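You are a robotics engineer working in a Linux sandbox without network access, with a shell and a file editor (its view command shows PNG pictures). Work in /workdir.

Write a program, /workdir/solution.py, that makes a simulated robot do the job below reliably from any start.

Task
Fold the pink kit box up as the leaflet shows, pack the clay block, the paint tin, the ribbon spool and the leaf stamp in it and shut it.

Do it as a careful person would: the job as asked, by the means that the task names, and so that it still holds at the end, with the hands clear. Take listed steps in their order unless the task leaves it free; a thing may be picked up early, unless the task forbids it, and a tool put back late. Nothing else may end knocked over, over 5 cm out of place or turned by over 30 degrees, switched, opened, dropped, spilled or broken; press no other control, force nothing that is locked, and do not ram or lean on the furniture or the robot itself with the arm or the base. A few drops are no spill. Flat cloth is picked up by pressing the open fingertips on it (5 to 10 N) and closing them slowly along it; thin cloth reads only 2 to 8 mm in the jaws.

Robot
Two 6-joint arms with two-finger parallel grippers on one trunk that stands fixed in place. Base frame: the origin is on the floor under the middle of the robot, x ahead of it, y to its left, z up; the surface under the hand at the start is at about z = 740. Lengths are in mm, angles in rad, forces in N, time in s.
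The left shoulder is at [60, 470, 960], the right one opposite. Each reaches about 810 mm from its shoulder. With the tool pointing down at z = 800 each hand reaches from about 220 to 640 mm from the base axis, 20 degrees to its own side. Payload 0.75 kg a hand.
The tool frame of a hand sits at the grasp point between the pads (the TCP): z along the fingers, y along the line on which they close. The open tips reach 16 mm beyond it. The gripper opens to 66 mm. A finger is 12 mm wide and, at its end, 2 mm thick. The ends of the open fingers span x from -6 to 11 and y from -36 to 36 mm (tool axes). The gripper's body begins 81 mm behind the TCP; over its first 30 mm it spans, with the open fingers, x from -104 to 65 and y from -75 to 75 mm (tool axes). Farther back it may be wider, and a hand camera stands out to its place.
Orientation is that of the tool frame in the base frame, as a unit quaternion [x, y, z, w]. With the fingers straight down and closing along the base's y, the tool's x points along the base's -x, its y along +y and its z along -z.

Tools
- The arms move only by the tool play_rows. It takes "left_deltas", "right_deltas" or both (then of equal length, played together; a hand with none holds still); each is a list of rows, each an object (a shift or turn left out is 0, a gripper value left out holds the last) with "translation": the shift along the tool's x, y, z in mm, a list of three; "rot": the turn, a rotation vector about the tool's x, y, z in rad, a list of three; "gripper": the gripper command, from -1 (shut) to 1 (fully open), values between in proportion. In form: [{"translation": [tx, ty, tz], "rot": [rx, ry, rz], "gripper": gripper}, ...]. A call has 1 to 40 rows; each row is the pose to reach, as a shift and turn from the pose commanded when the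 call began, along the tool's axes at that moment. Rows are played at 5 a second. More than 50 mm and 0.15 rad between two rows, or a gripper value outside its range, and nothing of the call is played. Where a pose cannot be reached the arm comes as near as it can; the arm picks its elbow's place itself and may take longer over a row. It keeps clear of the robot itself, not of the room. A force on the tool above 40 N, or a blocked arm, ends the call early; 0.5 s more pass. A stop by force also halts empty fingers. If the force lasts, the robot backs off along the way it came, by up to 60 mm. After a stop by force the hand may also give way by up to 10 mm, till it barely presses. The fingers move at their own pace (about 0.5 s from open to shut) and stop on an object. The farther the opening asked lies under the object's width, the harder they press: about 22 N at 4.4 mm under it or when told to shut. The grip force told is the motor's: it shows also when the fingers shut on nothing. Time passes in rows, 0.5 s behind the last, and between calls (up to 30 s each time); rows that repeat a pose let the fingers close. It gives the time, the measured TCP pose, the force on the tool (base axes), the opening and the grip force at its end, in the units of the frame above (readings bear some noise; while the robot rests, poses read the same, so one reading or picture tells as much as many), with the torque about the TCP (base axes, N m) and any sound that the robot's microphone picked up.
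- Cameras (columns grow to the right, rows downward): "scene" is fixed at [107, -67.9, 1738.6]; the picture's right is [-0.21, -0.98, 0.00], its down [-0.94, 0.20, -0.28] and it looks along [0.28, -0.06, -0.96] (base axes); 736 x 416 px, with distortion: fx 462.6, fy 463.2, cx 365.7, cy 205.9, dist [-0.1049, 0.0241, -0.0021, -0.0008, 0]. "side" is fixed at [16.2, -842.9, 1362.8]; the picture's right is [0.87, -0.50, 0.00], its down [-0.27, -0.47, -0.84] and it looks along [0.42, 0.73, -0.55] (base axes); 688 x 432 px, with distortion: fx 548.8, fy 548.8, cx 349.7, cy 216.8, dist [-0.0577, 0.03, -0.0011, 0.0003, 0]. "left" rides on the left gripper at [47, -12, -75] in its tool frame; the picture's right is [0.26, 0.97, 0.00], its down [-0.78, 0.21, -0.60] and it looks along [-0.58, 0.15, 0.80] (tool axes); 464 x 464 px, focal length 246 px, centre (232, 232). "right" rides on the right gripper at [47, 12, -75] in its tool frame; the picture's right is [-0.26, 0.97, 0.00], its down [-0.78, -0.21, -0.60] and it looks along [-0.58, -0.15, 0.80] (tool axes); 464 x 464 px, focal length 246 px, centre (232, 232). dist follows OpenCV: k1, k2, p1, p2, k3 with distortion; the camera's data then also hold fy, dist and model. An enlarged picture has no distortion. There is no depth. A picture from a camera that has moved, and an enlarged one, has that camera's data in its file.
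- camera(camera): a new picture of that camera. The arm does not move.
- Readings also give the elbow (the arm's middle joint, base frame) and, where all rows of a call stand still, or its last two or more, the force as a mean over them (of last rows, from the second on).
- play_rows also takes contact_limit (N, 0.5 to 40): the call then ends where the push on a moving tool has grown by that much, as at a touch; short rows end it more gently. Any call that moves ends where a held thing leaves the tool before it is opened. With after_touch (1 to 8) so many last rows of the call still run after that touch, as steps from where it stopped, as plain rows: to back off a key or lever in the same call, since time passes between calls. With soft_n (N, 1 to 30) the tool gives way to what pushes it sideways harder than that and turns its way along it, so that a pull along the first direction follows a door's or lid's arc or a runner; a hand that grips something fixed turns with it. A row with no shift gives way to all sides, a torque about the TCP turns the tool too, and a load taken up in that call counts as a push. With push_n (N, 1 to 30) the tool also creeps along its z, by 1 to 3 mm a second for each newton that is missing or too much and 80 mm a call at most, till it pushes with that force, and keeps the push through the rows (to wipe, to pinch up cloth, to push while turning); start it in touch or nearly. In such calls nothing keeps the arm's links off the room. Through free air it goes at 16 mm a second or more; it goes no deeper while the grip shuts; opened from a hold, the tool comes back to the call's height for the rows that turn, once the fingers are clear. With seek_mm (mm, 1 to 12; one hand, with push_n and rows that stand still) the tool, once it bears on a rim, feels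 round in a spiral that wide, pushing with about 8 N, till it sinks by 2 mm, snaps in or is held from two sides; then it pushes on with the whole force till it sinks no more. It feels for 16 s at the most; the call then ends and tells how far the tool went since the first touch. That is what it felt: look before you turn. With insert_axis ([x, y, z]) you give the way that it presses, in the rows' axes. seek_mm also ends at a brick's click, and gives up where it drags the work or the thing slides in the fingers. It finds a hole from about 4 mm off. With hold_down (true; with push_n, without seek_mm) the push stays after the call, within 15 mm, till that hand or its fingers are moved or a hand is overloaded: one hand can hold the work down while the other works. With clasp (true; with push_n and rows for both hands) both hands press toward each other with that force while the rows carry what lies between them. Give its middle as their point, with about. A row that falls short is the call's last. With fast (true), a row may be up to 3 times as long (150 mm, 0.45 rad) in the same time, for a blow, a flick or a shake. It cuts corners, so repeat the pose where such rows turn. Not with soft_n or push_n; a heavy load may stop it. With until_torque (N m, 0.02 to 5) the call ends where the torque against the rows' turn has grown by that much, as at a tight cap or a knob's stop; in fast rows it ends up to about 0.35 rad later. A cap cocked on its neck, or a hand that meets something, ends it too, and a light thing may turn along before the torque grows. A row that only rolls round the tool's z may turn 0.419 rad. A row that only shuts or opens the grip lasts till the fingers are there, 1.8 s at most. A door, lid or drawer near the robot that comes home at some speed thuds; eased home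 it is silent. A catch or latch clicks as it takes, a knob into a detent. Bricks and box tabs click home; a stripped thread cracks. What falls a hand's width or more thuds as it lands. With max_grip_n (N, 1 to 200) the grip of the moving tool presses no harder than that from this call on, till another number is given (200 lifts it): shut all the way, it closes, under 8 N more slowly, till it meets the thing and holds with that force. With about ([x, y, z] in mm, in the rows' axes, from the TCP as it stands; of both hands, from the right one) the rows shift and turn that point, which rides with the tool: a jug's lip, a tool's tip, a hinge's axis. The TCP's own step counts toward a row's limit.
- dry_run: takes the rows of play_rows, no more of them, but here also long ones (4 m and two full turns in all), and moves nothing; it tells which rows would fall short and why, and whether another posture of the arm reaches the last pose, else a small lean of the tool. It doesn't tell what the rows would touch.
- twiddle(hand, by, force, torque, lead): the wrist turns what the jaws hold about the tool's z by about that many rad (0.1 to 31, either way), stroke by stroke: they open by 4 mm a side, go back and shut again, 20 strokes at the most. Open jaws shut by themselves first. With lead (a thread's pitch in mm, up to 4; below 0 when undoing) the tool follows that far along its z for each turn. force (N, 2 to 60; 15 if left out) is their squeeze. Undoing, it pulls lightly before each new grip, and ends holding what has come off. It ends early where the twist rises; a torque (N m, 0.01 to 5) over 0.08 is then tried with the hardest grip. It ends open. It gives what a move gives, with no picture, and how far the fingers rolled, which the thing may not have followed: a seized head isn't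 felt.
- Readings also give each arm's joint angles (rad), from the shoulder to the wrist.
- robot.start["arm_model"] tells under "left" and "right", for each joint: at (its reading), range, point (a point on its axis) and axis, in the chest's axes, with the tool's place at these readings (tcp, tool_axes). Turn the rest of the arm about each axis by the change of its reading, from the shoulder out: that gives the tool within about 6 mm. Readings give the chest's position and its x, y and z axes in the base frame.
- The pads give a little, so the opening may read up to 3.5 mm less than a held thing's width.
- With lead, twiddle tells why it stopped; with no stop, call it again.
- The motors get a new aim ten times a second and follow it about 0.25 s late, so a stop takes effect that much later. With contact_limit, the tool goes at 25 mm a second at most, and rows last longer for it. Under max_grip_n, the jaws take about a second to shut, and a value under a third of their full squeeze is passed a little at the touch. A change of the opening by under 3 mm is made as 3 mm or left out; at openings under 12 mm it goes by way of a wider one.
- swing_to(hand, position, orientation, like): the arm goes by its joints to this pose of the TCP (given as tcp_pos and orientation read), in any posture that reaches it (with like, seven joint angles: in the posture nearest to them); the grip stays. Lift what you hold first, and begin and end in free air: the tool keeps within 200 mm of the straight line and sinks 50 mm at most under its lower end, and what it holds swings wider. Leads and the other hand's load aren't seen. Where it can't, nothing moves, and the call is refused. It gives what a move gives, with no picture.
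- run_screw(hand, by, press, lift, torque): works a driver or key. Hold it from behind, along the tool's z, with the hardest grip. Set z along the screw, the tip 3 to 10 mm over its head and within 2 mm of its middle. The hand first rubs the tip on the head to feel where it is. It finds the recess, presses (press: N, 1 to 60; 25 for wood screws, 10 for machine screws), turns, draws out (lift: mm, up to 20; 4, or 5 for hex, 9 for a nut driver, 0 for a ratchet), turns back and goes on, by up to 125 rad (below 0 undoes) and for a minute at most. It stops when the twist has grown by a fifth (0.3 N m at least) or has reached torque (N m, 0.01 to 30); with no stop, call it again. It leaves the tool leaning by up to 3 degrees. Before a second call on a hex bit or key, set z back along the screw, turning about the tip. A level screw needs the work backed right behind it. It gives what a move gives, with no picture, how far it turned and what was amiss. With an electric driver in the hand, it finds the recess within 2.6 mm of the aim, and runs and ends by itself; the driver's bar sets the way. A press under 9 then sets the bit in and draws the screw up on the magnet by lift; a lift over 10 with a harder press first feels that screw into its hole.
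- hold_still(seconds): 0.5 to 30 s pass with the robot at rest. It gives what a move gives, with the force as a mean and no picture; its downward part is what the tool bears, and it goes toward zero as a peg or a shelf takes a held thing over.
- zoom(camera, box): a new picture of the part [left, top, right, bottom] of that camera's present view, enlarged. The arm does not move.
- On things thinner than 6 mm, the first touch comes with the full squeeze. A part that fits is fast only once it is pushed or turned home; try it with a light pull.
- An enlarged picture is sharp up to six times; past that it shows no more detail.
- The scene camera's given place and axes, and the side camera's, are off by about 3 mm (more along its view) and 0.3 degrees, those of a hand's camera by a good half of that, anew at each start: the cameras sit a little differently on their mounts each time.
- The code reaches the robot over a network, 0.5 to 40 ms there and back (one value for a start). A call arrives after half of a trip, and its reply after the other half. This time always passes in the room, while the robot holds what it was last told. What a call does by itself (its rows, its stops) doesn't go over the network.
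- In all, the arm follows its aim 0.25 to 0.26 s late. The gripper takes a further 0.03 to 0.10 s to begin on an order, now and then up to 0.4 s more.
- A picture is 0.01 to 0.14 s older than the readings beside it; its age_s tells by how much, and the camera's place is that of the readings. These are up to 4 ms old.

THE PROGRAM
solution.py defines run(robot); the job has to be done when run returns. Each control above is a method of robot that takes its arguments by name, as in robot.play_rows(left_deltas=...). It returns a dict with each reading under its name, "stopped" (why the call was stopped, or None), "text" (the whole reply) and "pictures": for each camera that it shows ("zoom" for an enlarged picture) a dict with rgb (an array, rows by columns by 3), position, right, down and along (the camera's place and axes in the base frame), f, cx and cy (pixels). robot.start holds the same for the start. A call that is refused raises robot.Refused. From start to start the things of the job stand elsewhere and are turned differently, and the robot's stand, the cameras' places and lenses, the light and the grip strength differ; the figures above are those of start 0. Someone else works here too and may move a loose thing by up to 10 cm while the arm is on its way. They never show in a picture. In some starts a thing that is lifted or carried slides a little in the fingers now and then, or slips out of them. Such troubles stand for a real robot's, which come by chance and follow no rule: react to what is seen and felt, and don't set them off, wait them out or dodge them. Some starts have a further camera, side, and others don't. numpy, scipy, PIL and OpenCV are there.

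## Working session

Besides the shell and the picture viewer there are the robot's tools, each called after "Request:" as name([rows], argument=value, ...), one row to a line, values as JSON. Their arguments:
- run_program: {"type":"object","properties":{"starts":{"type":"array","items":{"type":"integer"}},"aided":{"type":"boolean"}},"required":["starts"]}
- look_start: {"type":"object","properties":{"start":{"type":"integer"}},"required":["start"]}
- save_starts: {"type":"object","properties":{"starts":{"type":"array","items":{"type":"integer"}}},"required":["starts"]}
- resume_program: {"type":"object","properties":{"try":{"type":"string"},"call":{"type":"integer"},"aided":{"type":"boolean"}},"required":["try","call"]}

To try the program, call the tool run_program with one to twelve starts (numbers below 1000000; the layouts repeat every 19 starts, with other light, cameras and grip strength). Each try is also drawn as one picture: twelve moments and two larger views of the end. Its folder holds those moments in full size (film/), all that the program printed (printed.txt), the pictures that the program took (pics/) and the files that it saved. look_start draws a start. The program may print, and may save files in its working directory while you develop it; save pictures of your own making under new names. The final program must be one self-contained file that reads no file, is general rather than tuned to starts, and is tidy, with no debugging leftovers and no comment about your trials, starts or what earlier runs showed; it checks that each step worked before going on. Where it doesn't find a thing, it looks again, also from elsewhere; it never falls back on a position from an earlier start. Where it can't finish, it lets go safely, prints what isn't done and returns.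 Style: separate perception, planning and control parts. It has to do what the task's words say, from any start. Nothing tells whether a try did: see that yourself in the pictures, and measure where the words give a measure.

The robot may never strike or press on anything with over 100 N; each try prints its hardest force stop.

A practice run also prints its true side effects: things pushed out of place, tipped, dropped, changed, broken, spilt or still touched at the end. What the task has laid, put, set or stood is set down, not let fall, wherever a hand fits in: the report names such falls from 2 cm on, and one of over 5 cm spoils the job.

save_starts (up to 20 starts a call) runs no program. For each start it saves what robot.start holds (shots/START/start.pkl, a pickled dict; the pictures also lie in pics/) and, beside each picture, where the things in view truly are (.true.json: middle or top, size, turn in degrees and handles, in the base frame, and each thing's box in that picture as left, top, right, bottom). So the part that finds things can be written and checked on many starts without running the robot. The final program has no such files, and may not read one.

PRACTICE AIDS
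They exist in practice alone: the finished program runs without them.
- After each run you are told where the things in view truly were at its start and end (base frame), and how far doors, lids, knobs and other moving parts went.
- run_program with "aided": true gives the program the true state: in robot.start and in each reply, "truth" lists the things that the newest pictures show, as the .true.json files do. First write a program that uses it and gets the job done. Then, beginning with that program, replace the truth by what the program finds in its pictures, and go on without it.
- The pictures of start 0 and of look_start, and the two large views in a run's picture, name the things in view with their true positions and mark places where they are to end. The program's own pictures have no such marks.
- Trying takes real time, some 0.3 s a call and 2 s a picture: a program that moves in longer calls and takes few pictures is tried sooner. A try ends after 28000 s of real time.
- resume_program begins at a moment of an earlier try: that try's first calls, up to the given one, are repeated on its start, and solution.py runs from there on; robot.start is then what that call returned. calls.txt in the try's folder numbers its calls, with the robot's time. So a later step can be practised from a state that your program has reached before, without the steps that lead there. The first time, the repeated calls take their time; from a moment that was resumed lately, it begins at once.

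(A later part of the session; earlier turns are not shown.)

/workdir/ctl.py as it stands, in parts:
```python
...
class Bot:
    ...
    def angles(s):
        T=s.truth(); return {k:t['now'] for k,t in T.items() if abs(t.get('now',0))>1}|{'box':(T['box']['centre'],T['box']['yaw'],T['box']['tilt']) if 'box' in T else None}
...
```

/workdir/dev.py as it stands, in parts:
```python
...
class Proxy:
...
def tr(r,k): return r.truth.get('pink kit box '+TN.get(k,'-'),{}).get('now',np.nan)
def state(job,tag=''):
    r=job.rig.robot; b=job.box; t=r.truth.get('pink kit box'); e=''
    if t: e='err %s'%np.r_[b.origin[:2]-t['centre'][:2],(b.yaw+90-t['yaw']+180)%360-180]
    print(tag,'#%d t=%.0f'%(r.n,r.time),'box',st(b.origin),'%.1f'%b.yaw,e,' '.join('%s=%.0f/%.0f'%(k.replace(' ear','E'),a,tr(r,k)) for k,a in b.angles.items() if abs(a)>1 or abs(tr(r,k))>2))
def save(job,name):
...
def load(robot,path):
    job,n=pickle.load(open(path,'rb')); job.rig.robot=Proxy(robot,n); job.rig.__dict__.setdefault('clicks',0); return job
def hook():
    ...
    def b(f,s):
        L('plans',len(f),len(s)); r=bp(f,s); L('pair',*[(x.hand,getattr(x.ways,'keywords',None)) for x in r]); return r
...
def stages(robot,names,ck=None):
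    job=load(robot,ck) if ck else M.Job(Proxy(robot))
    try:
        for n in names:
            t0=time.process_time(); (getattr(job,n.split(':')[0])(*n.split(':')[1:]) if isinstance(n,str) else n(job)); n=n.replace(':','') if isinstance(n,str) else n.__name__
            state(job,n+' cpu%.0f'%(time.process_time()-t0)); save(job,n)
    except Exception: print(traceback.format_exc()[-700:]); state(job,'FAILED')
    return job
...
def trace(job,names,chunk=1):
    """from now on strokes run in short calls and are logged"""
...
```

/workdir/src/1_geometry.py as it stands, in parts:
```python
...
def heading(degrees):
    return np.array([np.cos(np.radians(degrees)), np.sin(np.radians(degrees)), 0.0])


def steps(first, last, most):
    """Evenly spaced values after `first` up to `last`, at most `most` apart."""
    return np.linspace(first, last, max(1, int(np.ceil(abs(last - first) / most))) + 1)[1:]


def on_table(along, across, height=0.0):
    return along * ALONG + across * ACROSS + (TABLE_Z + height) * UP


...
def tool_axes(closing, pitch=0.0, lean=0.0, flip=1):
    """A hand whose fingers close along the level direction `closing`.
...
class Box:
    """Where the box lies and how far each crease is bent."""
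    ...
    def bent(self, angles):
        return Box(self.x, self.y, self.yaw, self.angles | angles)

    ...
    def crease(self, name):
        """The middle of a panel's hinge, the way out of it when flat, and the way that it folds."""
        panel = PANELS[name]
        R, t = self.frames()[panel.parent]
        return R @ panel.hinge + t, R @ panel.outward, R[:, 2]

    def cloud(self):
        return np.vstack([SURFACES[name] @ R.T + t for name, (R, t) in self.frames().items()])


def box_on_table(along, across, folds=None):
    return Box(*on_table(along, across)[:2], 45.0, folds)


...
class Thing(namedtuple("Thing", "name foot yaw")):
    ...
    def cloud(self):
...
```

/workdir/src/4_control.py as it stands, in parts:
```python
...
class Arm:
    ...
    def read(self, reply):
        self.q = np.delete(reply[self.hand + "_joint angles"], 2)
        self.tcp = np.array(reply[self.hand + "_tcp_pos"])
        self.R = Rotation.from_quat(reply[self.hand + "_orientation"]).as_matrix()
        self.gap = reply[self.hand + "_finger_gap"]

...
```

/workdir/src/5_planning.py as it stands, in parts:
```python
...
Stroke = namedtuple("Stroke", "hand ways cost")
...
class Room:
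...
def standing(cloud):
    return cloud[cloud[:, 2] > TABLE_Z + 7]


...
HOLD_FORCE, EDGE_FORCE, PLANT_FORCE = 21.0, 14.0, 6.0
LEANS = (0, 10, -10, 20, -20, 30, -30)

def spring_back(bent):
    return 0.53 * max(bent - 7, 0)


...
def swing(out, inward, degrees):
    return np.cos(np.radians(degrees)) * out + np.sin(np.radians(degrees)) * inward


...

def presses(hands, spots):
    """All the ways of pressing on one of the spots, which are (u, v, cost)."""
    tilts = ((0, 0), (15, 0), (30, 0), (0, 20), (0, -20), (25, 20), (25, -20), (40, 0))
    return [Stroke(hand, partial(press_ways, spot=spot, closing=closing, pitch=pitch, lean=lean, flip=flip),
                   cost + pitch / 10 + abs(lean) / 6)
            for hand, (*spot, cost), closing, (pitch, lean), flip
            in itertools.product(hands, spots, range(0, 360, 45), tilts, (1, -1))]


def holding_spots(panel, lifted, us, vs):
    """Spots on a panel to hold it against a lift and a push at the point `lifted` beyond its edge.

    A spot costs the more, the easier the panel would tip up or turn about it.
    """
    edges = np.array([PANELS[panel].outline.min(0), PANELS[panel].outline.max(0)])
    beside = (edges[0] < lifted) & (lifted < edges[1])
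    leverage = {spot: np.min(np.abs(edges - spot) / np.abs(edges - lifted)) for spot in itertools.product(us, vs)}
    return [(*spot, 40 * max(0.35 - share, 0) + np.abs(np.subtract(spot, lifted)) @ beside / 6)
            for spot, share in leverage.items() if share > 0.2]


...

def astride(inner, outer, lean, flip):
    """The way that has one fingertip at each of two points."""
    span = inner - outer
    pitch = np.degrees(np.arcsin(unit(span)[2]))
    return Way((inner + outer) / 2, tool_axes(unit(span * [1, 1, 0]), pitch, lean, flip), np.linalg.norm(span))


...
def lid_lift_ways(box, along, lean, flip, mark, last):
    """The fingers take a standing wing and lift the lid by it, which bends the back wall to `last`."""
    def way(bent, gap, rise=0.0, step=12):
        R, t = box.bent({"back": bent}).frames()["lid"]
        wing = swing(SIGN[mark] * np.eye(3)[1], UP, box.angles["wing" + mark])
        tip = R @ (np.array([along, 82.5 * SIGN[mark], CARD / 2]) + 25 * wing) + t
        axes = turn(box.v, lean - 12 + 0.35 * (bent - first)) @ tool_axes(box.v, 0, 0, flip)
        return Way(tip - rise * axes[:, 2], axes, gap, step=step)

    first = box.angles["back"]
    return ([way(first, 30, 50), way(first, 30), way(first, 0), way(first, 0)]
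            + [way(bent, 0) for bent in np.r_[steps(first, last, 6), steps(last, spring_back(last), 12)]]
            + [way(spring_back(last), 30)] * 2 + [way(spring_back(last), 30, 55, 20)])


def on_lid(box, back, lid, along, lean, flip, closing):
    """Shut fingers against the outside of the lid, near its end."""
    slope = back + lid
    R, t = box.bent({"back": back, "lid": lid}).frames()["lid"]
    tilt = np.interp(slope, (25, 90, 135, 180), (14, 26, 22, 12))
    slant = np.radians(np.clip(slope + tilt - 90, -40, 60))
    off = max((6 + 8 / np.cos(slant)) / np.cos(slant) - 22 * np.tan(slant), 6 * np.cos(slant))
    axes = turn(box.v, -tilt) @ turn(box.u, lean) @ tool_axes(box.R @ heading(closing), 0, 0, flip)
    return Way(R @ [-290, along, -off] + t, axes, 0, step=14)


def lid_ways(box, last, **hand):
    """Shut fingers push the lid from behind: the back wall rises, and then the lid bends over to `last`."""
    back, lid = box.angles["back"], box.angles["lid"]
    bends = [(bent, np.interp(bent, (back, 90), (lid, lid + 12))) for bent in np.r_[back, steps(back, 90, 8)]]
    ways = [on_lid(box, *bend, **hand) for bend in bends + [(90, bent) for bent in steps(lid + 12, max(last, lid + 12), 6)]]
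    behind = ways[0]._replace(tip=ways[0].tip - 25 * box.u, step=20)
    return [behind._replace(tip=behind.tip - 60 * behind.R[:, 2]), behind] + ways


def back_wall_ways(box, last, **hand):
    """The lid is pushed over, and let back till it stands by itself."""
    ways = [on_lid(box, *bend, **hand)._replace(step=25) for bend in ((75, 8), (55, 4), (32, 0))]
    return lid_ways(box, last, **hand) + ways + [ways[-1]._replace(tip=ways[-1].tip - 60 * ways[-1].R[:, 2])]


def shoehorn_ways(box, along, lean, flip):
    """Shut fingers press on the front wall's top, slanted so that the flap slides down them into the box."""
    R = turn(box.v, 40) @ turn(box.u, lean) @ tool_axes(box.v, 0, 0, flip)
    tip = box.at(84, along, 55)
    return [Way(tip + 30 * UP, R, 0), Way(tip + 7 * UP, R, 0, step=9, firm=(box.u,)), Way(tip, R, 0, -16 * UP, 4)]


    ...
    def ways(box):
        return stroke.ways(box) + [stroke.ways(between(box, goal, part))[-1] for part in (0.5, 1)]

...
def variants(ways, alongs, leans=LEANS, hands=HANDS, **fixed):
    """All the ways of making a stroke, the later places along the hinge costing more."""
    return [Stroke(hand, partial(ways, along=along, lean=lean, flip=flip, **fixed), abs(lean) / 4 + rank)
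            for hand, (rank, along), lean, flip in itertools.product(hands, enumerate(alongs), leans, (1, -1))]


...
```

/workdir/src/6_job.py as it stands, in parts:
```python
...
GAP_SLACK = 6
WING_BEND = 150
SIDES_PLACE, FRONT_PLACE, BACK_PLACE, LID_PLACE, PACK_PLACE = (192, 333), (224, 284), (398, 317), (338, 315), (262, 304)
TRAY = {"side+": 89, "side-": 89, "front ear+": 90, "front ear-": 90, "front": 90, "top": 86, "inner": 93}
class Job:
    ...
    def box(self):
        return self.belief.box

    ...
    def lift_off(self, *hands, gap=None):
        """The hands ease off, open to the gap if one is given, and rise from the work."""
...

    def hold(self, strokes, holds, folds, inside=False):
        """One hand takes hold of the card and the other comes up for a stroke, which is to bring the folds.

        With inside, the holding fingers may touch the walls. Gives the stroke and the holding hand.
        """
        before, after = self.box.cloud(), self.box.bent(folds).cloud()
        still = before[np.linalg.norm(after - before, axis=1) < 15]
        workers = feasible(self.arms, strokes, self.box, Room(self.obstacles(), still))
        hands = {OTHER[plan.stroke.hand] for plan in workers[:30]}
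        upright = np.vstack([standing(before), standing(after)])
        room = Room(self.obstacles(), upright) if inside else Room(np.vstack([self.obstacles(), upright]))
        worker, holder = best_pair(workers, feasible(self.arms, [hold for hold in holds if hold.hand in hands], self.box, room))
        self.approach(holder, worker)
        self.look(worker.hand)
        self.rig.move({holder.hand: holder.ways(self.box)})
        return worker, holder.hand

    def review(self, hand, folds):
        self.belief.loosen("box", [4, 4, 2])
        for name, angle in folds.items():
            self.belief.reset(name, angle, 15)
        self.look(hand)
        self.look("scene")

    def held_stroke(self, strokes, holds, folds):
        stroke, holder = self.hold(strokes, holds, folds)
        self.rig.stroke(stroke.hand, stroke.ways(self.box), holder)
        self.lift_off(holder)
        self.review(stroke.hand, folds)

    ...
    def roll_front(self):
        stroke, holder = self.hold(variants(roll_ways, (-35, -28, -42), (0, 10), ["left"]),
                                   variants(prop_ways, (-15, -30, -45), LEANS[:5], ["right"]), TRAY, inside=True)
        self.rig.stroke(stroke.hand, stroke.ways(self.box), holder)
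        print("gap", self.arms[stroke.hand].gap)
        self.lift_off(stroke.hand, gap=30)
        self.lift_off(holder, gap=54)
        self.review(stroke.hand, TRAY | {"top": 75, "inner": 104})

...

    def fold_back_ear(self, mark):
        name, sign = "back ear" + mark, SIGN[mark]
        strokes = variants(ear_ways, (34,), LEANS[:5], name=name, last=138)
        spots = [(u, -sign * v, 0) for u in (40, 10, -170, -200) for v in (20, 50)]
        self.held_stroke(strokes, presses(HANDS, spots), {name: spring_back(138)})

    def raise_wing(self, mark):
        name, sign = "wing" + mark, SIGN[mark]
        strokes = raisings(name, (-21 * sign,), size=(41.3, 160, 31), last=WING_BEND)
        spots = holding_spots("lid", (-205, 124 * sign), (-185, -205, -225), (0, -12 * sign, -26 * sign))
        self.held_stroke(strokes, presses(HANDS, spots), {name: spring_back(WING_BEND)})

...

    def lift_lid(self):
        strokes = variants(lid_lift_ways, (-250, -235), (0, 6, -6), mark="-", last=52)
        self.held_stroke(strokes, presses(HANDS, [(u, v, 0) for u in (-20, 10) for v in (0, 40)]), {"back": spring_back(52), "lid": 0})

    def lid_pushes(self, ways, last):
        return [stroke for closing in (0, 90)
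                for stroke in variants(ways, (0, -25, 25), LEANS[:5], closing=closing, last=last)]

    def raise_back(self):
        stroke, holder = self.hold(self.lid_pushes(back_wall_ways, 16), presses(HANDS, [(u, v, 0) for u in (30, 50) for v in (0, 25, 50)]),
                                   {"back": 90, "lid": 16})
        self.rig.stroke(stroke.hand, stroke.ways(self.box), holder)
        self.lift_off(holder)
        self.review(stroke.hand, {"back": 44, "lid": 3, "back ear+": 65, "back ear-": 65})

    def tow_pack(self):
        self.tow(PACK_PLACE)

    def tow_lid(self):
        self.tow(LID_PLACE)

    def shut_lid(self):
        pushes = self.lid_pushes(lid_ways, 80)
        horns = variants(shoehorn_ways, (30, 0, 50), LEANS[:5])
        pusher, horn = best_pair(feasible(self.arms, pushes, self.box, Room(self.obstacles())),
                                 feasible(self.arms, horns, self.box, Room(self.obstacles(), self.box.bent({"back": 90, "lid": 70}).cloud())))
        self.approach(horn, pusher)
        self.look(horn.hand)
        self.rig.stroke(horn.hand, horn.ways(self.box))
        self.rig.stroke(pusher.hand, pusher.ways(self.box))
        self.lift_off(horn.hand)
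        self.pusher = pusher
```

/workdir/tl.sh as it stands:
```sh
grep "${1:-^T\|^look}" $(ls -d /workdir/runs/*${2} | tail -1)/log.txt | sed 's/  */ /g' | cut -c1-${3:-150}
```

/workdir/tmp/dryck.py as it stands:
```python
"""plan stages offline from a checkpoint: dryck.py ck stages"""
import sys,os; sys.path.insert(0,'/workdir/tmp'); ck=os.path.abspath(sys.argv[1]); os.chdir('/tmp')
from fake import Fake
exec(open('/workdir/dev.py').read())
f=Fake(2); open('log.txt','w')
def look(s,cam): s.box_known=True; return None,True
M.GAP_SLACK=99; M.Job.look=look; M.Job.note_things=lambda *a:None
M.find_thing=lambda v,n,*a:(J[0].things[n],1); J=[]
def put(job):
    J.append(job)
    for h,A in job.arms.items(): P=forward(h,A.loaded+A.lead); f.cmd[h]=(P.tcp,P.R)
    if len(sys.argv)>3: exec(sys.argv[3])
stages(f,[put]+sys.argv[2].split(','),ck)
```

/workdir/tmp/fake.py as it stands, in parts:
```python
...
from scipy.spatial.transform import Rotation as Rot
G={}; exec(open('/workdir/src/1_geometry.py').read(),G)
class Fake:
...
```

```bash
cd /workdir
python3 - <<'E'
p='src/5_planning.py'; s=open(p).read()
old=s[s.index('def presses('):s.index('def holding_spots')]
new='''def postures(ways, hands, cost=0.0, most=40, **fixed):
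    """All the ways of holding shut fingers for a stroke, tilted by no more than `most`."""
    tilts = ((0, 0), (15, 0), (30, 0), (0, 20), (0, -20), (25, 20), (25, -20), (40, 0))
    return [Stroke(hand, partial(ways, closing=closing, pitch=pitch, lean=lean, flip=flip, **fixed),
                   cost + pitch / 10 + abs(lean) / 6)
            for hand, closing, (pitch, lean), flip in itertools.product(hands, range(0, 360, 45), tilts, (1, -1))
            if np.hypot(pitch, lean) <= most]


def presses(hands, spots):
    """All the ways of pressing on one of the spots, which are (u, v, cost)."""
    return [stroke for *spot, cost in spots for stroke in postures(press_ways, hands, cost, spot=spot)]


'''
s=s.replace(old,new)
new='''def flank(R, direction, depth):
    """How far shut fingers stand out from their tips in a level direction, up to `depth` above the tips."""
    length = depth / -R[2, 2]
    x, y = np.abs(direction @ R[:, :2])
    return max(6 * x + 2 * y, (6 + length / 4) * x + (2 + length * 0.37) * y - length * direction @ R[:, 2])


def tuck_ways(box, name, closing, pitch, lean, flip):
    """Shut fingers push an ear round till it lies flat against the inside of its wall."""
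    hinge, out, inward = box.crease(name)
    R = tool_axes(box.R @ heading(closing), pitch, lean, flip)

    def way(bent, force=0.0, rise=0.0, step=9):
        normal = swing(out, inward, bent + 90)
        tip = hinge + 31 * swing(out, inward, bent) - (flank(R, normal, 14) + CARD / 2) * normal + (8 + rise) * UP
        return Way(tip, R, 0, force * normal, step)

    first = box.angles[name] - 18
    flat = way(178, 9)._replace(firm=(inward,))
    return ([way(first, rise=42), way(first, step=15)] + [way(bent, 3) for bent in steps(first, 170, 12)]
            + [flat, flat] + [way(bent, step=15) for bent in steps(178, 66, 20)] + [way(66, rise=42, step=20)])


def astride('''
s=s.replace("def astride(",new)
open(p,'w').write(s)
p='src/6_job.py'; s=open(p).read()
old=s[s.index("    def fold_back_ear"):s.index("    def raise_wing")]
new='''    def fold_back_ear(self, mark):
        name, sign = "back ear" + mark, SIGN[mark]
        spots = [(u, -sign * v, 0) for u in (40, 10, -170, -200) for v in (20, 50)]
        self.held_stroke(postures(tuck_ways, HANDS, most=30, name=name), presses(HANDS, spots), {name: spring_back(174)})

'''
s=s.replace(old,new).replace("WING_BEND = 150","WING_BEND = 170")
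open(p,'w').write(s)
E
python3 tmp/dryck.py runs/042_start2/ck_seat_tabs.pkl fold_back_ear:-,fold_back_ear:+,tow_back 2>&1 | cut -c1-70 | tail -12; grep 'plans\|pair' /tmp/log.txt | cut -c1-290 | tail -4; python3 tmp/dryck.py runs/042_start2/ck_raise_flap.pkl fold_back_ear:-,fold_back_ear:+ 2>&1 | cut -c1-70 | tail -12; grep 'plans\|pair' /tmp/log.txt | cut -c1-290 | tail -4
```

```text
put cpu0 #298 t=0 box [233.9 288.4] 46.6 err [89.3 66.4 -3.4] front=90
fold_back_ear- cpu2 #308 t=20 box [233.9 288.4] 46.6 err [89.3 66.4 -3
fold_back_ear+ cpu4 #317 t=41 box [233.9 288.4] 46.6 err [89.3 66.4 -3
tow_back cpu0 #321 t=51 box [398. 317.] 45.0 err [225.6 162.3  -5. ] f
plans 68 166
pair ('right', {'closing': 45, 'pitch': 15, 'lean': 0, 'flip': 1, 'name': 'back ear-'}) ('left', {'closing': 270, 'pitch': 15, 'lean': 0, 'flip': -1, 'spot': [40, 20]})
plans 6 504
pair ('left', {'closing': 180, 'pitch': 30, 'lean': 0, 'flip': -1, 'name': 'back ear+'}) ('right', {'closing': 0, 'pitch': 0, 'lean': 0, 'flip': 1, 'spot': [-200, -50]})
put cpu0 #356 t=0 box [399.6 312.1] 47.4 err [223.3 166.9  -2.6] front
fold_back_ear- cpu3 #367 t=20 box [399.6 312.1] 47.4 err [223.3 166.9 
fold_back_ear+ cpu2 #376 t=37 box [399.6 312.1] 47.4 err [223.3 166.9 
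plans 22 601
pair ('right', {'closing': 0, 'pitch': 15, 'lean': 0, 'flip': 1, 'name': 'back ear-'}) ('left', {'closing': 270, 'pitch': 15, 'lean': 0, 'flip': -1, 'spot': [40, 20]})
plans 66 318
pair ('left', {'closing': 270, 'pitch': 15, 'lean': 0, 'flip': -1, 'name': 'back ear+'}) ('right', {'closing': 0, 'pitch': 0, 'lean': 0, 'flip': 1, 'spot': [-200, -50]})
```

```bash
cd /workdir && cat > solution.py <<'E'
exec(open('/workdir/dev.py').read())
def t(job): trace(job,['back','lid','wing+','wing-','flap'],3)
def chk(job): assert job.box.angles['back']>12
def run(robot):
    stages(robot,['fold_back_ear:-','fold_back_ear:+','lift_lid',chk,'tow_lid','raise_back','tow_pack',t,'shut_lid'],'/workdir/runs/042_start2/ck_raise_flap.pkl')
E
python3 - <<'E'
p='/workdir/dev.py'; s=open(p).read()
s=s.replace("""for k,a in b.angles.items() if abs(a)>1 or abs(tr(r,k))>2))""","""for k,a in b.angles.items() if (abs(a)>1 or abs(tr(r,k))>2) and (abs(a-SEEN.get(k,(0,0))[0])>2 or abs(tr(r,k)-SEEN.get(k,(0,0))[1])>2)))
    SEEN.update({k:(a,tr(r,k)) for k,a in b.angles.items()})""").replace("def state(","SEEN={}\ndef state(")
s=s.replace("job.rig.__dict__.setdefault('clicks',0); return job","job.rig.__dict__.setdefault('clicks',0); SEEN.update({k:(a,np.nan) for k,a in job.box.angles.items()}); return job")
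open(p,'w').write(s)
E
```

```text
(no output)
```

Request:
resume_program(try="042_start2", call=356, aided=true)

```text
start 2: the program ran to its end; ended at 629 s after 29 calls; force stops 0; side effects: none; picture: runs/045_start2/film.png
truly, at the start (base frame, mm): pink kit box middle [280.0, -105.0, 741.0], turned 140.0 degrees; clay block middle [487.0, 77.0, 749.0], turned -51.0 degrees; pink kit box inside top [279.0, -106.0, 743.0], turned 140.0 degrees; paint tin middle [531.0, -36.0, 749.0], turned -168.0 degrees; ribbon spool middle [426.0, -257.0, 749.0], turned -105.0 degrees; leaf stamp middle [599.0, -121.0, 749.0], turned -129.0 degrees; leaflet middle [469.0, -500.0, 873.0], turned -143.0 degrees; pink kit box left side middle [364.0, -176.0, 741.0], turned to 0.0 degrees (shut 90.0, open 0.0); pink kit box left back ear middle [290.0, -264.0, 741.0], turned to 0.0 degrees (shut 90.0, open 0.0); pink kit box left front ear middle [440.0, -87.0, 741.0], turned to -0.0 degrees (shut 90.0, open 0.0); pink kit box right front ear middle [271.0, 56.0, 741.0], turned to -0.0 degrees (shut 90.0, open 0.0); pink kit box left lid wing middle [209.0, -345.0, 741.0], turned to 0.0 degrees (shut 90.0, open 0.0); pink kit box front wall middle [354.0, -16.0, 741.0], turned to -0.0 degrees (shut 90.0, open 0.0); pink kit box wall top middle [372.0, 4.0, 741.0], turned to -0.0 degrees (shut 90.0, open 0.0); pink kit box inner wall middle [390.0, 25.0, 741.0], turned to 0.0 degrees (shut 90.0, open 0.0); pink kit box right side middle [195.0, -33.0, 741.0], turned to 0.0 degrees (shut 90.0, open 0.0)
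truly, at the end (base frame, mm): pink kit box middle [505.0, 68.0, 741.0], turned 140.0 degrees; clay block middle [523.0, 258.0, 749.0], turned 8.0 degrees; paint tin middle [555.0, -198.0, 749.0], turned -168.0 degrees; ribbon spool middle [463.0, -290.0, 749.0], turned -135.0 degrees; leaf stamp middle [599.0, -121.0, 749.0], turned -129.0 degrees; pink kit box right side middle [439.0, 123.0, 766.0], turned to 88.9 degrees (shut 90.0, open 0.0); pink kit box wall top middle [562.0, 136.0, 790.0], turned to 86.2 degrees (shut 90.0, open 0.0); pink kit box right front ear middle [517.0, 173.0, 766.0], turned to 89.6 degrees (shut 90.0, open 0.0); pink kit box inner wall middle [560.0, 133.0, 766.0], turned to 92.9 degrees (shut 90.0, open 0.0); pink kit box front wall middle [564.0, 139.0, 766.0], turned to 89.4 degrees (shut 90.0, open 0.0); pink kit box left lid wing middle [425.0, -159.0, 778.0], turned to 87.9 degrees (shut 90.0, open 0.0); pink kit box right back ear middle [404.0, 39.0, 766.0], turned to 93.0 degrees (shut 90.0, open 0.0); pink kit box left front ear middle [606.0, 99.0, 766.0], turned to 89.6 degrees (shut 90.0, open 0.0); pink kit box left side middle [572.0, 12.0, 766.0], turned to 89.0 degrees (shut 90.0, open 0.0); pink kit box lid flap middle [308.0, -170.0, 789.0], turned to 88.2 degrees (shut 90.0, open 0.0); pink kit box left back ear middle [496.0, -37.0, 766.0], turned to 93.4 degrees (shut 90.0, open 0.0)
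truly, parts that move: pink kit box left side turns from 90 (shut) to 0 (open) degrees: 0 at the start, 0 to 89 on the way, 89 at the end; pink kit box left back ear turns from 90 (shut) to 0 (open) degrees: 0 at the start, 0 to 172 on the way, 93.4 at the end; pink kit box left front ear turns from 90 (shut) to 0 (open) degrees: -0 at the start, -0 to 89.6 on the way, 89.6 at the end; pink kit box right front ear turns from 90 (shut) to 0 (open) degrees: -0 at the start, -0 to 89.6 on the way, 89.6 at the end; pink kit box left lid wing turns from 90 (shut) to 0 (open) degrees: 0 at the start, 0 to 87.9 on the way, 87.9 at the end; pink kit box front wall turns from 90 (shut) to 0 (open) degrees: -0 at the start, -0 to 89.4 on the way, 89.4 at the end; pink kit box wall top turns from 90 (shut) to 0 (open) degrees: -0 at the start, -0 to 86.2 on the way, 86.2 at the end; pink kit box inner wall turns from 90 (shut) to 0 (open) degrees: 0 at the start, 0 to 92.9 on the way, 92.9 at the end
  poor fit right 303 0.48
fold_back_ear- cpu3 #366 t=588 box [400.3 313.3] 49.5 err [-3.4 -3.5 -0.5] backE-=88/93
fold_back_ear+ cpu2 #376 t=606 box [400.9 308.9] 50.1 err [-3.1 -3.9  0.1] backE+=88/93
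lift_lid cpu1 #385 t=629 box [400.3 309.5] 50.2 err [-3.1 -3.8  0.2] back=10/9 lid=-5/-2 backE-=88/93
Traceback (most recent call last):
  File "<string>", line 63, in stages
  File "solution.py", line 3, in chk
    def chk(job): assert job.box.angles['back']>12
                         ^^^^^^^^^^^^^^^^^^^^^^^^^
AssertionError

FAILED #385 t=629 box [400.3 309.5] 50.2 err [-3.1 -3.8  0.2]
```

```bash
cd /workdir && ./tl.sh '^T' '' 170 | tail -22
```

```text
(no output)
```

```bash
cd /workdir && cat > solution.py <<'E'
exec(open('/workdir/dev.py').read())
def t(job): trace(job,['back','lid','wing+','wing-','flap'],2)
def run(robot):
    stages(robot,[t,'lift_lid'],'/workdir/runs/045_start2/ck_fold_back_ear+.pkl')
E
```

```text
(no output)
```

Request:
resume_program(try="045_start2", call=376, aided=true)

```text
start 2: the program ran to its end; ended at 639 s after 28 calls; force stops 0; side effects: none; picture: runs/046_start2/film.png
truly, at the start (base frame, mm): pink kit box middle [280.0, -105.0, 741.0], turned 140.0 degrees; clay block middle [487.0, 77.0, 749.0], turned -51.0 degrees; pink kit box inside top [279.0, -106.0, 743.0], turned 140.0 degrees; paint tin middle [531.0, -36.0, 749.0], turned -168.0 degrees; ribbon spool middle [426.0, -257.0, 749.0], turned -105.0 degrees; leaf stamp middle [599.0, -121.0, 749.0], turned -129.0 degrees; leaflet middle [469.0, -500.0, 873.0], turned -143.0 degrees; pink kit box left side middle [364.0, -176.0, 741.0], turned to 0.0 degrees (shut 90.0, open 0.0); pink kit box left back ear middle [290.0, -264.0, 741.0], turned to 0.0 degrees (shut 90.0, open 0.0); pink kit box left front ear middle [440.0, -87.0, 741.0], turned to -0.0 degrees (shut 90.0, open 0.0); pink kit box right front ear middle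 [271.0, 56.0, 741.0], turned to -0.0 degrees (shut 90.0, open 0.0); pink kit box left lid wing middle [209.0, -345.0, 741.0], turned to 0.0 degrees (shut 90.0, open 0.0); pink kit box front wall middle [354.0, -16.0, 741.0], turned to -0.0 degrees (shut 90.0, open 0.0); pink kit box wall top middle [372.0, 4.0, 741.0], turned to -0.0 degrees (shut 90.0, open 0.0); pink kit box inner wall middle [390.0, 25.0, 741.0], turned to 0.0 degrees (shut 90.0, open 0.0); pink kit box right side middle [195.0, -33.0, 741.0], turned to 0.0 degrees (shut 90.0, open 0.0)
truly, at the end (base frame, mm): pink kit box middle [505.0, 66.0, 741.0], turned 140.0 degrees; clay block middle [523.0, 258.0, 749.0], turned 8.0 degrees; pink kit box inside top [504.0, 65.0, 743.0], turned 140.0 degrees; paint tin middle [555.0, -198.0, 749.0], turned -168.0 degrees; ribbon spool middle [463.0, -290.0, 749.0], turned -135.0 degrees; leaf stamp middle [599.0, -121.0, 749.0], turned -129.0 degrees; pink kit box right side middle [438.0, 122.0, 766.0], turned to 88.9 degrees (shut 90.0, open 0.0); pink kit box wall top middle [562.0, 134.0, 790.0], turned to 86.2 degrees (shut 90.0, open 0.0); pink kit box inner wall middle [560.0, 131.0, 766.0], turned to 92.9 degrees (shut 90.0, open 0.0); pink kit box front wall middle [564.0, 136.0, 766.0], turned to 89.4 degrees (shut 90.0, open 0.0); pink kit box left lid wing middle [423.0, -159.0, 781.0], turned to 87.9 degrees (shut 90.0, open 0.0); pink kit box right back ear middle [403.0, 38.0, 766.0], turned to 93.0 degrees (shut 90.0, open 0.0); pink kit box left front ear middle [606.0, 97.0, 766.0], turned to 89.6 degrees (shut 90.0, open 0.0); pink kit box left side middle [572.0, 10.0, 766.0], turned to 89.0 degrees (shut 90.0, open 0.0); pink kit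 box lid flap middle [307.0, -170.0, 793.0], turned to 88.2 degrees (shut 90.0, open 0.0); pink kit box left back ear middle [495.0, -39.0, 766.0], turned to 93.4 degrees (shut 90.0, open 0.0)
truly, parts that move: pink kit box left side turns from 90 (shut) to 0 (open) degrees: 0 at the start, 0 to 89 on the way, 89 at the end; pink kit box left back ear turns from 90 (shut) to 0 (open) degrees: 0 at the start, 0 to 172 on the way, 93.4 at the end; pink kit box left front ear turns from 90 (shut) to 0 (open) degrees: -0 at the start, -0 to 89.6 on the way, 89.6 at the end; pink kit box right front ear turns from 90 (shut) to 0 (open) degrees: -0 at the start, -0 to -0 on the way, -0 at the end; pink kit box left lid wing turns from 90 (shut) to 0 (open) degrees: 0 at the start, 0 to 90.3 on the way, 87.9 at the end; pink kit box front wall turns from 90 (shut) to 0 (open) degrees: -0 at the start, -0 to 89.4 on the way, 89.4 at the end; pink kit box wall top turns from 90 (shut) to 0 (open) degrees: -0 at the start, -0 to 86.2 on the way, 86.2 at the end; pink kit box inner wall turns from 90 (shut) to 0 (open) degrees: 0 at the start, 0 to 92.9 on the way, 92.9 at the end
t cpu0 #376 t=607 box [400.9 308.9] 50.1 err [-3.1 -3.9  0.1] 
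lift_lid cpu1 #404 t=638 box [399.2 310. ] 50.1 err [-3.5 -2.9  0.1] back=11/10 lid=-4/-2 backE-=87/93
```

```bash
cd /workdir && ./tl.sh '^T' '' 170 | tail -19
```

```text
T at -247,-82,28 push 0,0,0 lag -3,0,-1 gap 30/30 | -0 -0 77 88 88 | box 0,0,0 0 F 7 26
T at -245,-82,27 push 0,0,0 lag -5,-1,-1 gap 0/2 | -0 -0 77 90 88 | box 0,0,0 0 F 7 27
T at -246,-81,34 push 0,0,0 lag -3,-1,0 gap 0/2 | -0 -4 77 90 88 | box -1,1,0 0 F 10 27
T at -243,-80,49 push 0,0,0 lag -1,-3,1 gap 0/2 | -0 -4 77 90 88 | box -1,0,0 0 F 11 26
T at -239,-80,62 push 0,0,0 lag 0,-3,3 gap 0/2 | -0 -2 77 90 88 | box -2,1,0 0 F 5 25
T at -232,-79,77 push 0,0,0 lag 1,-3,3 gap 0/2 | -0 -2 77 90 88 | box -2,1,0 0 F 7 25
T at -224,-80,90 push 0,0,0 lag 1,-3,3 gap 0/2 | -0 0 77 90 88 | box -3,0,0 0 F 8 26
T at -214,-81,102 push 0,0,0 lag 2,-2,4 gap 0/2 | -0 1 77 90 88 | box -2,-1,0 0 F 11 25
T at -204,-81,113 push 0,0,0 lag 2,-1,4 gap 0/2 | -0 1 77 90 88 | box -2,-1,0 0 F 11 24
T at -193,-82,123 push 0,0,0 lag 3,-1,5 gap 0/2 | -0 2 77 90 88 | box -2,-1,0 0 F 12 24
T at -179,-82,133 push 0,0,0 lag 3,-1,4 gap 0/2 | -0 2 77 90 88 | box -2,-1,0 0 F 14 24
T at -177,-82,133 push 0,0,0 lag 0,-1,4 gap 0/2 | -0 6 77 90 88 | box -2,-1,0 0 F 13 26
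T at -189,-82,124 push 0,0,0 lag -2,-1,3 gap 0/2 | -0 8 77 90 88 | box -2,-1,0 0 F 15 25
T at -202,-82,114 push 0,0,0 lag -2,-1,1 gap 0/2 | -0 7 77 90 88 | box -2,-1,0 0 F 15 25
T at -213,-82,103 push 0,0,0 lag -3,-1,0 gap 0/2 | -0 6 77 90 88 | box -2,-1,0 0 F 13 24
T at -223,-82,90 push 0,0,0 lag -3,-1,-2 gap 0/2 | -0 6 77 90 88 | box -2,-1,0 0 F 10 24
T at -225,-84,88 push 0,0,0 lag -2,1,0 gap 30/30 | -0 -2 77 88 88 | box -2,-1,0 0 F 8 25
T at -226,-84,107 push 0,0,0 lag -2,1,-1 gap 30/30 | -0 -2 77 88 88 | box -2,-1,0 0 F 4 25
T at -230,-85,144 push 0,0,0 lag 0,2,-1 gap 30/30 | 10 -2 77 88 88 | box -2,-1,0 0 F 4 25
```

```bash
cd /workdir
python3 - <<'E'
p='src/5_planning.py'; s=open(p).read()
s=s.replace("lean - 12 + 0.35 * (bent - first)","lean + 0.55 * bent")
s=s.replace('''    first = box.angles["back"]
    return ([way(first, 30, 50), way(first, 30), way(first, 0), way(first, 0)]
            + [way(bent, 0) for bent in np.r_[steps(first, last, 6), steps(last, spring_back(last), 12)]]
            + [way(spring_back(last), 30)] * 2 + [way(spring_back(last), 30, 55, 20)])
''','''    first = box.angles["back"]
    return ([way(first, 30, 50), way(first, 30), way(first, 0), way(first, 0)]
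            + [way(bent, 0) for bent in np.r_[steps(first, last, 6), last, steps(last, BACK_REST, 12)]]
            + [way(BACK_REST, 30)] * 2 + [way(BACK_REST, 30, 55, 20)])
''')
s=s.replace("LEANS = (0,","BACK_REST = 24  # where the back wall comes to rest under the lid's weight\nLEANS = (0,")
s=s.replace("(25, 90, 135, 180), (14, 26, 22, 12))","(20, 60, 90, 135, 180), (6, 18, 24, 22, 12))")
a=s.index("def back_wall_ways"); b=s.index("def shoehorn_ways"); s=s[:a]+s[b:]
s=s.replace("steps(lid + 12, max(last, lid + 12), 6)","steps(lid + 12, last, 6)")
s=s.replace("(25, 20), (25, -20), (40, 0))","(25, 20), (25, -20), (40, 0), (36, 24), (36, -24))").replace("cost=0.0, most=40,","cost=0.0, most=45,")
open(p,'w').write(s)
p='src/1_geometry.py'; s=open(p).read()
s=s.replace('''def box_on_table(along, across, folds=None):
    return Box(*on_table(along, across)[:2], 45.0, folds)''','''def box_on_table(along, across, yaw, folds=None):
    return Box(*on_table(along, across)[:2], yaw, folds)''')
open(p,'w').write(s)
p='src/6_job.py'; s=open(p).read()
s=s.replace("SIDES_PLACE, FRONT_PLACE, BACK_PLACE, LID_PLACE, PACK_PLACE = (192, 333), (224, 284), (398, 317), (338, 315), (262, 304)","SIDES_PLACE, FRONT_PLACE, BACK_PLACE, PACK_PLACE = (192, 333, 45), (224, 284, 45), (398, 317, 45), (282, 295, 60)")
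a=s.index("    def lift_lid"); b=s.index("    def lid_pushes"); 
s=s[:a]+'''    def raise_back(self):
        strokes = variants(lid_lift_ways, (-250, -235), (0, -8, 8), ["left"], mark="+", last=90)
        holds = presses(["right"], [(u, v, 0) for u in (-50, -30, -10) for v in (-35, -20)])
        stroke, holder = self.hold(strokes, holds, [{"back": bent} for bent in (30, 50, 70, 90)])
        self.rig.stroke(stroke.hand, stroke.ways(self.box), holder)
        self.lift_off(holder)
        self.review(stroke.hand, {"back": BACK_REST, "lid": -2})

'''+s[b:]
a=s.index("    def raise_back",s.index("    def lid_pushes")); b=s.index("    def tow_pack"); s=s[:a]+s[b:]
a=s.index("    def tow_lid"); b=s.index("    def shut_lid"); s=s[:a]+s[b:]
s=s.replace('''        before, after = self.box.cloud(), self.box.bent(folds).cloud()
        still = before[np.linalg.norm(after - before, axis=1) < 15]
''','''        clouds = [self.box.bent(stage).cloud() for stage in [{}] + stages]
        still = clouds[0][np.linalg.norm(clouds[-1] - clouds[0], axis=1) < 15]
''').replace("upright = np.vstack([standing(before), standing(after)])","upright = standing(np.vstack(clouds))")
s=s.replace("def hold(self, strokes, holds, folds, inside=False)","def hold(self, strokes, holds, stages, inside=False)").replace("which is to bring the folds.","which takes the folds through stages.")
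s=s.replace("self.hold(strokes, holds, folds)","self.hold(strokes, holds, [folds])").replace('["right"]), TRAY, inside=True)','["right"]), [TRAY], inside=True)')
open(p,'w').write(s)
E
python3 tmp/dryck.py runs/045_start2/ck_fold_back_ear+.pkl raise_back,tow_pack,shut_lid 2>&1 | cut -c1-70 | tail -12; grep 'plans\|pair' /tmp/log.txt | cut -c1-290 | tail -4
```

```text
put cpu0 #376 t=0 box [400.9 308.9] 50.1 err [221.9 170.1   0.1] 
Traceback (most recent call last):
  File "<string>", line 63, in stages
  File "ALL", line 1634, in raise_back
  File "ALL", line 1553, in hold
  File "<string>", line 48, in b
  File "ALL", line 952, in best_pair
job.Trouble: the two hands find no room for this step

FAILED #376 t=0 box [400.9 308.9] 50.1 err [221.9 170.1   0.1] 
plans 10 0
```

```bash
cd /workdir; ls; wc -l src/*.py dev.py; cat solution.py
```

```text
__pycache__
ctl.py
dev.py
exp.py
kin.py
lib0.py
pics
runs
sheet.py
shots
solution.py
src
start0
tl.sh
tmp
  288 src/1_geometry.py
  183 src/2_vision.py
  177 src/3_belief.py
  219 src/4_control.py
  459 src/5_planning.py
  330 src/6_job.py
   91 dev.py
 1747 total
exec(open('/workdir/dev.py').read())
def t(job): trace(job,['back','lid','wing+','wing-','flap'],2)
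def run(robot):
    stages(robot,[t,'lift_lid'],'/workdir/runs/045_start2/ck_fold_back_ear+.pkl')
```

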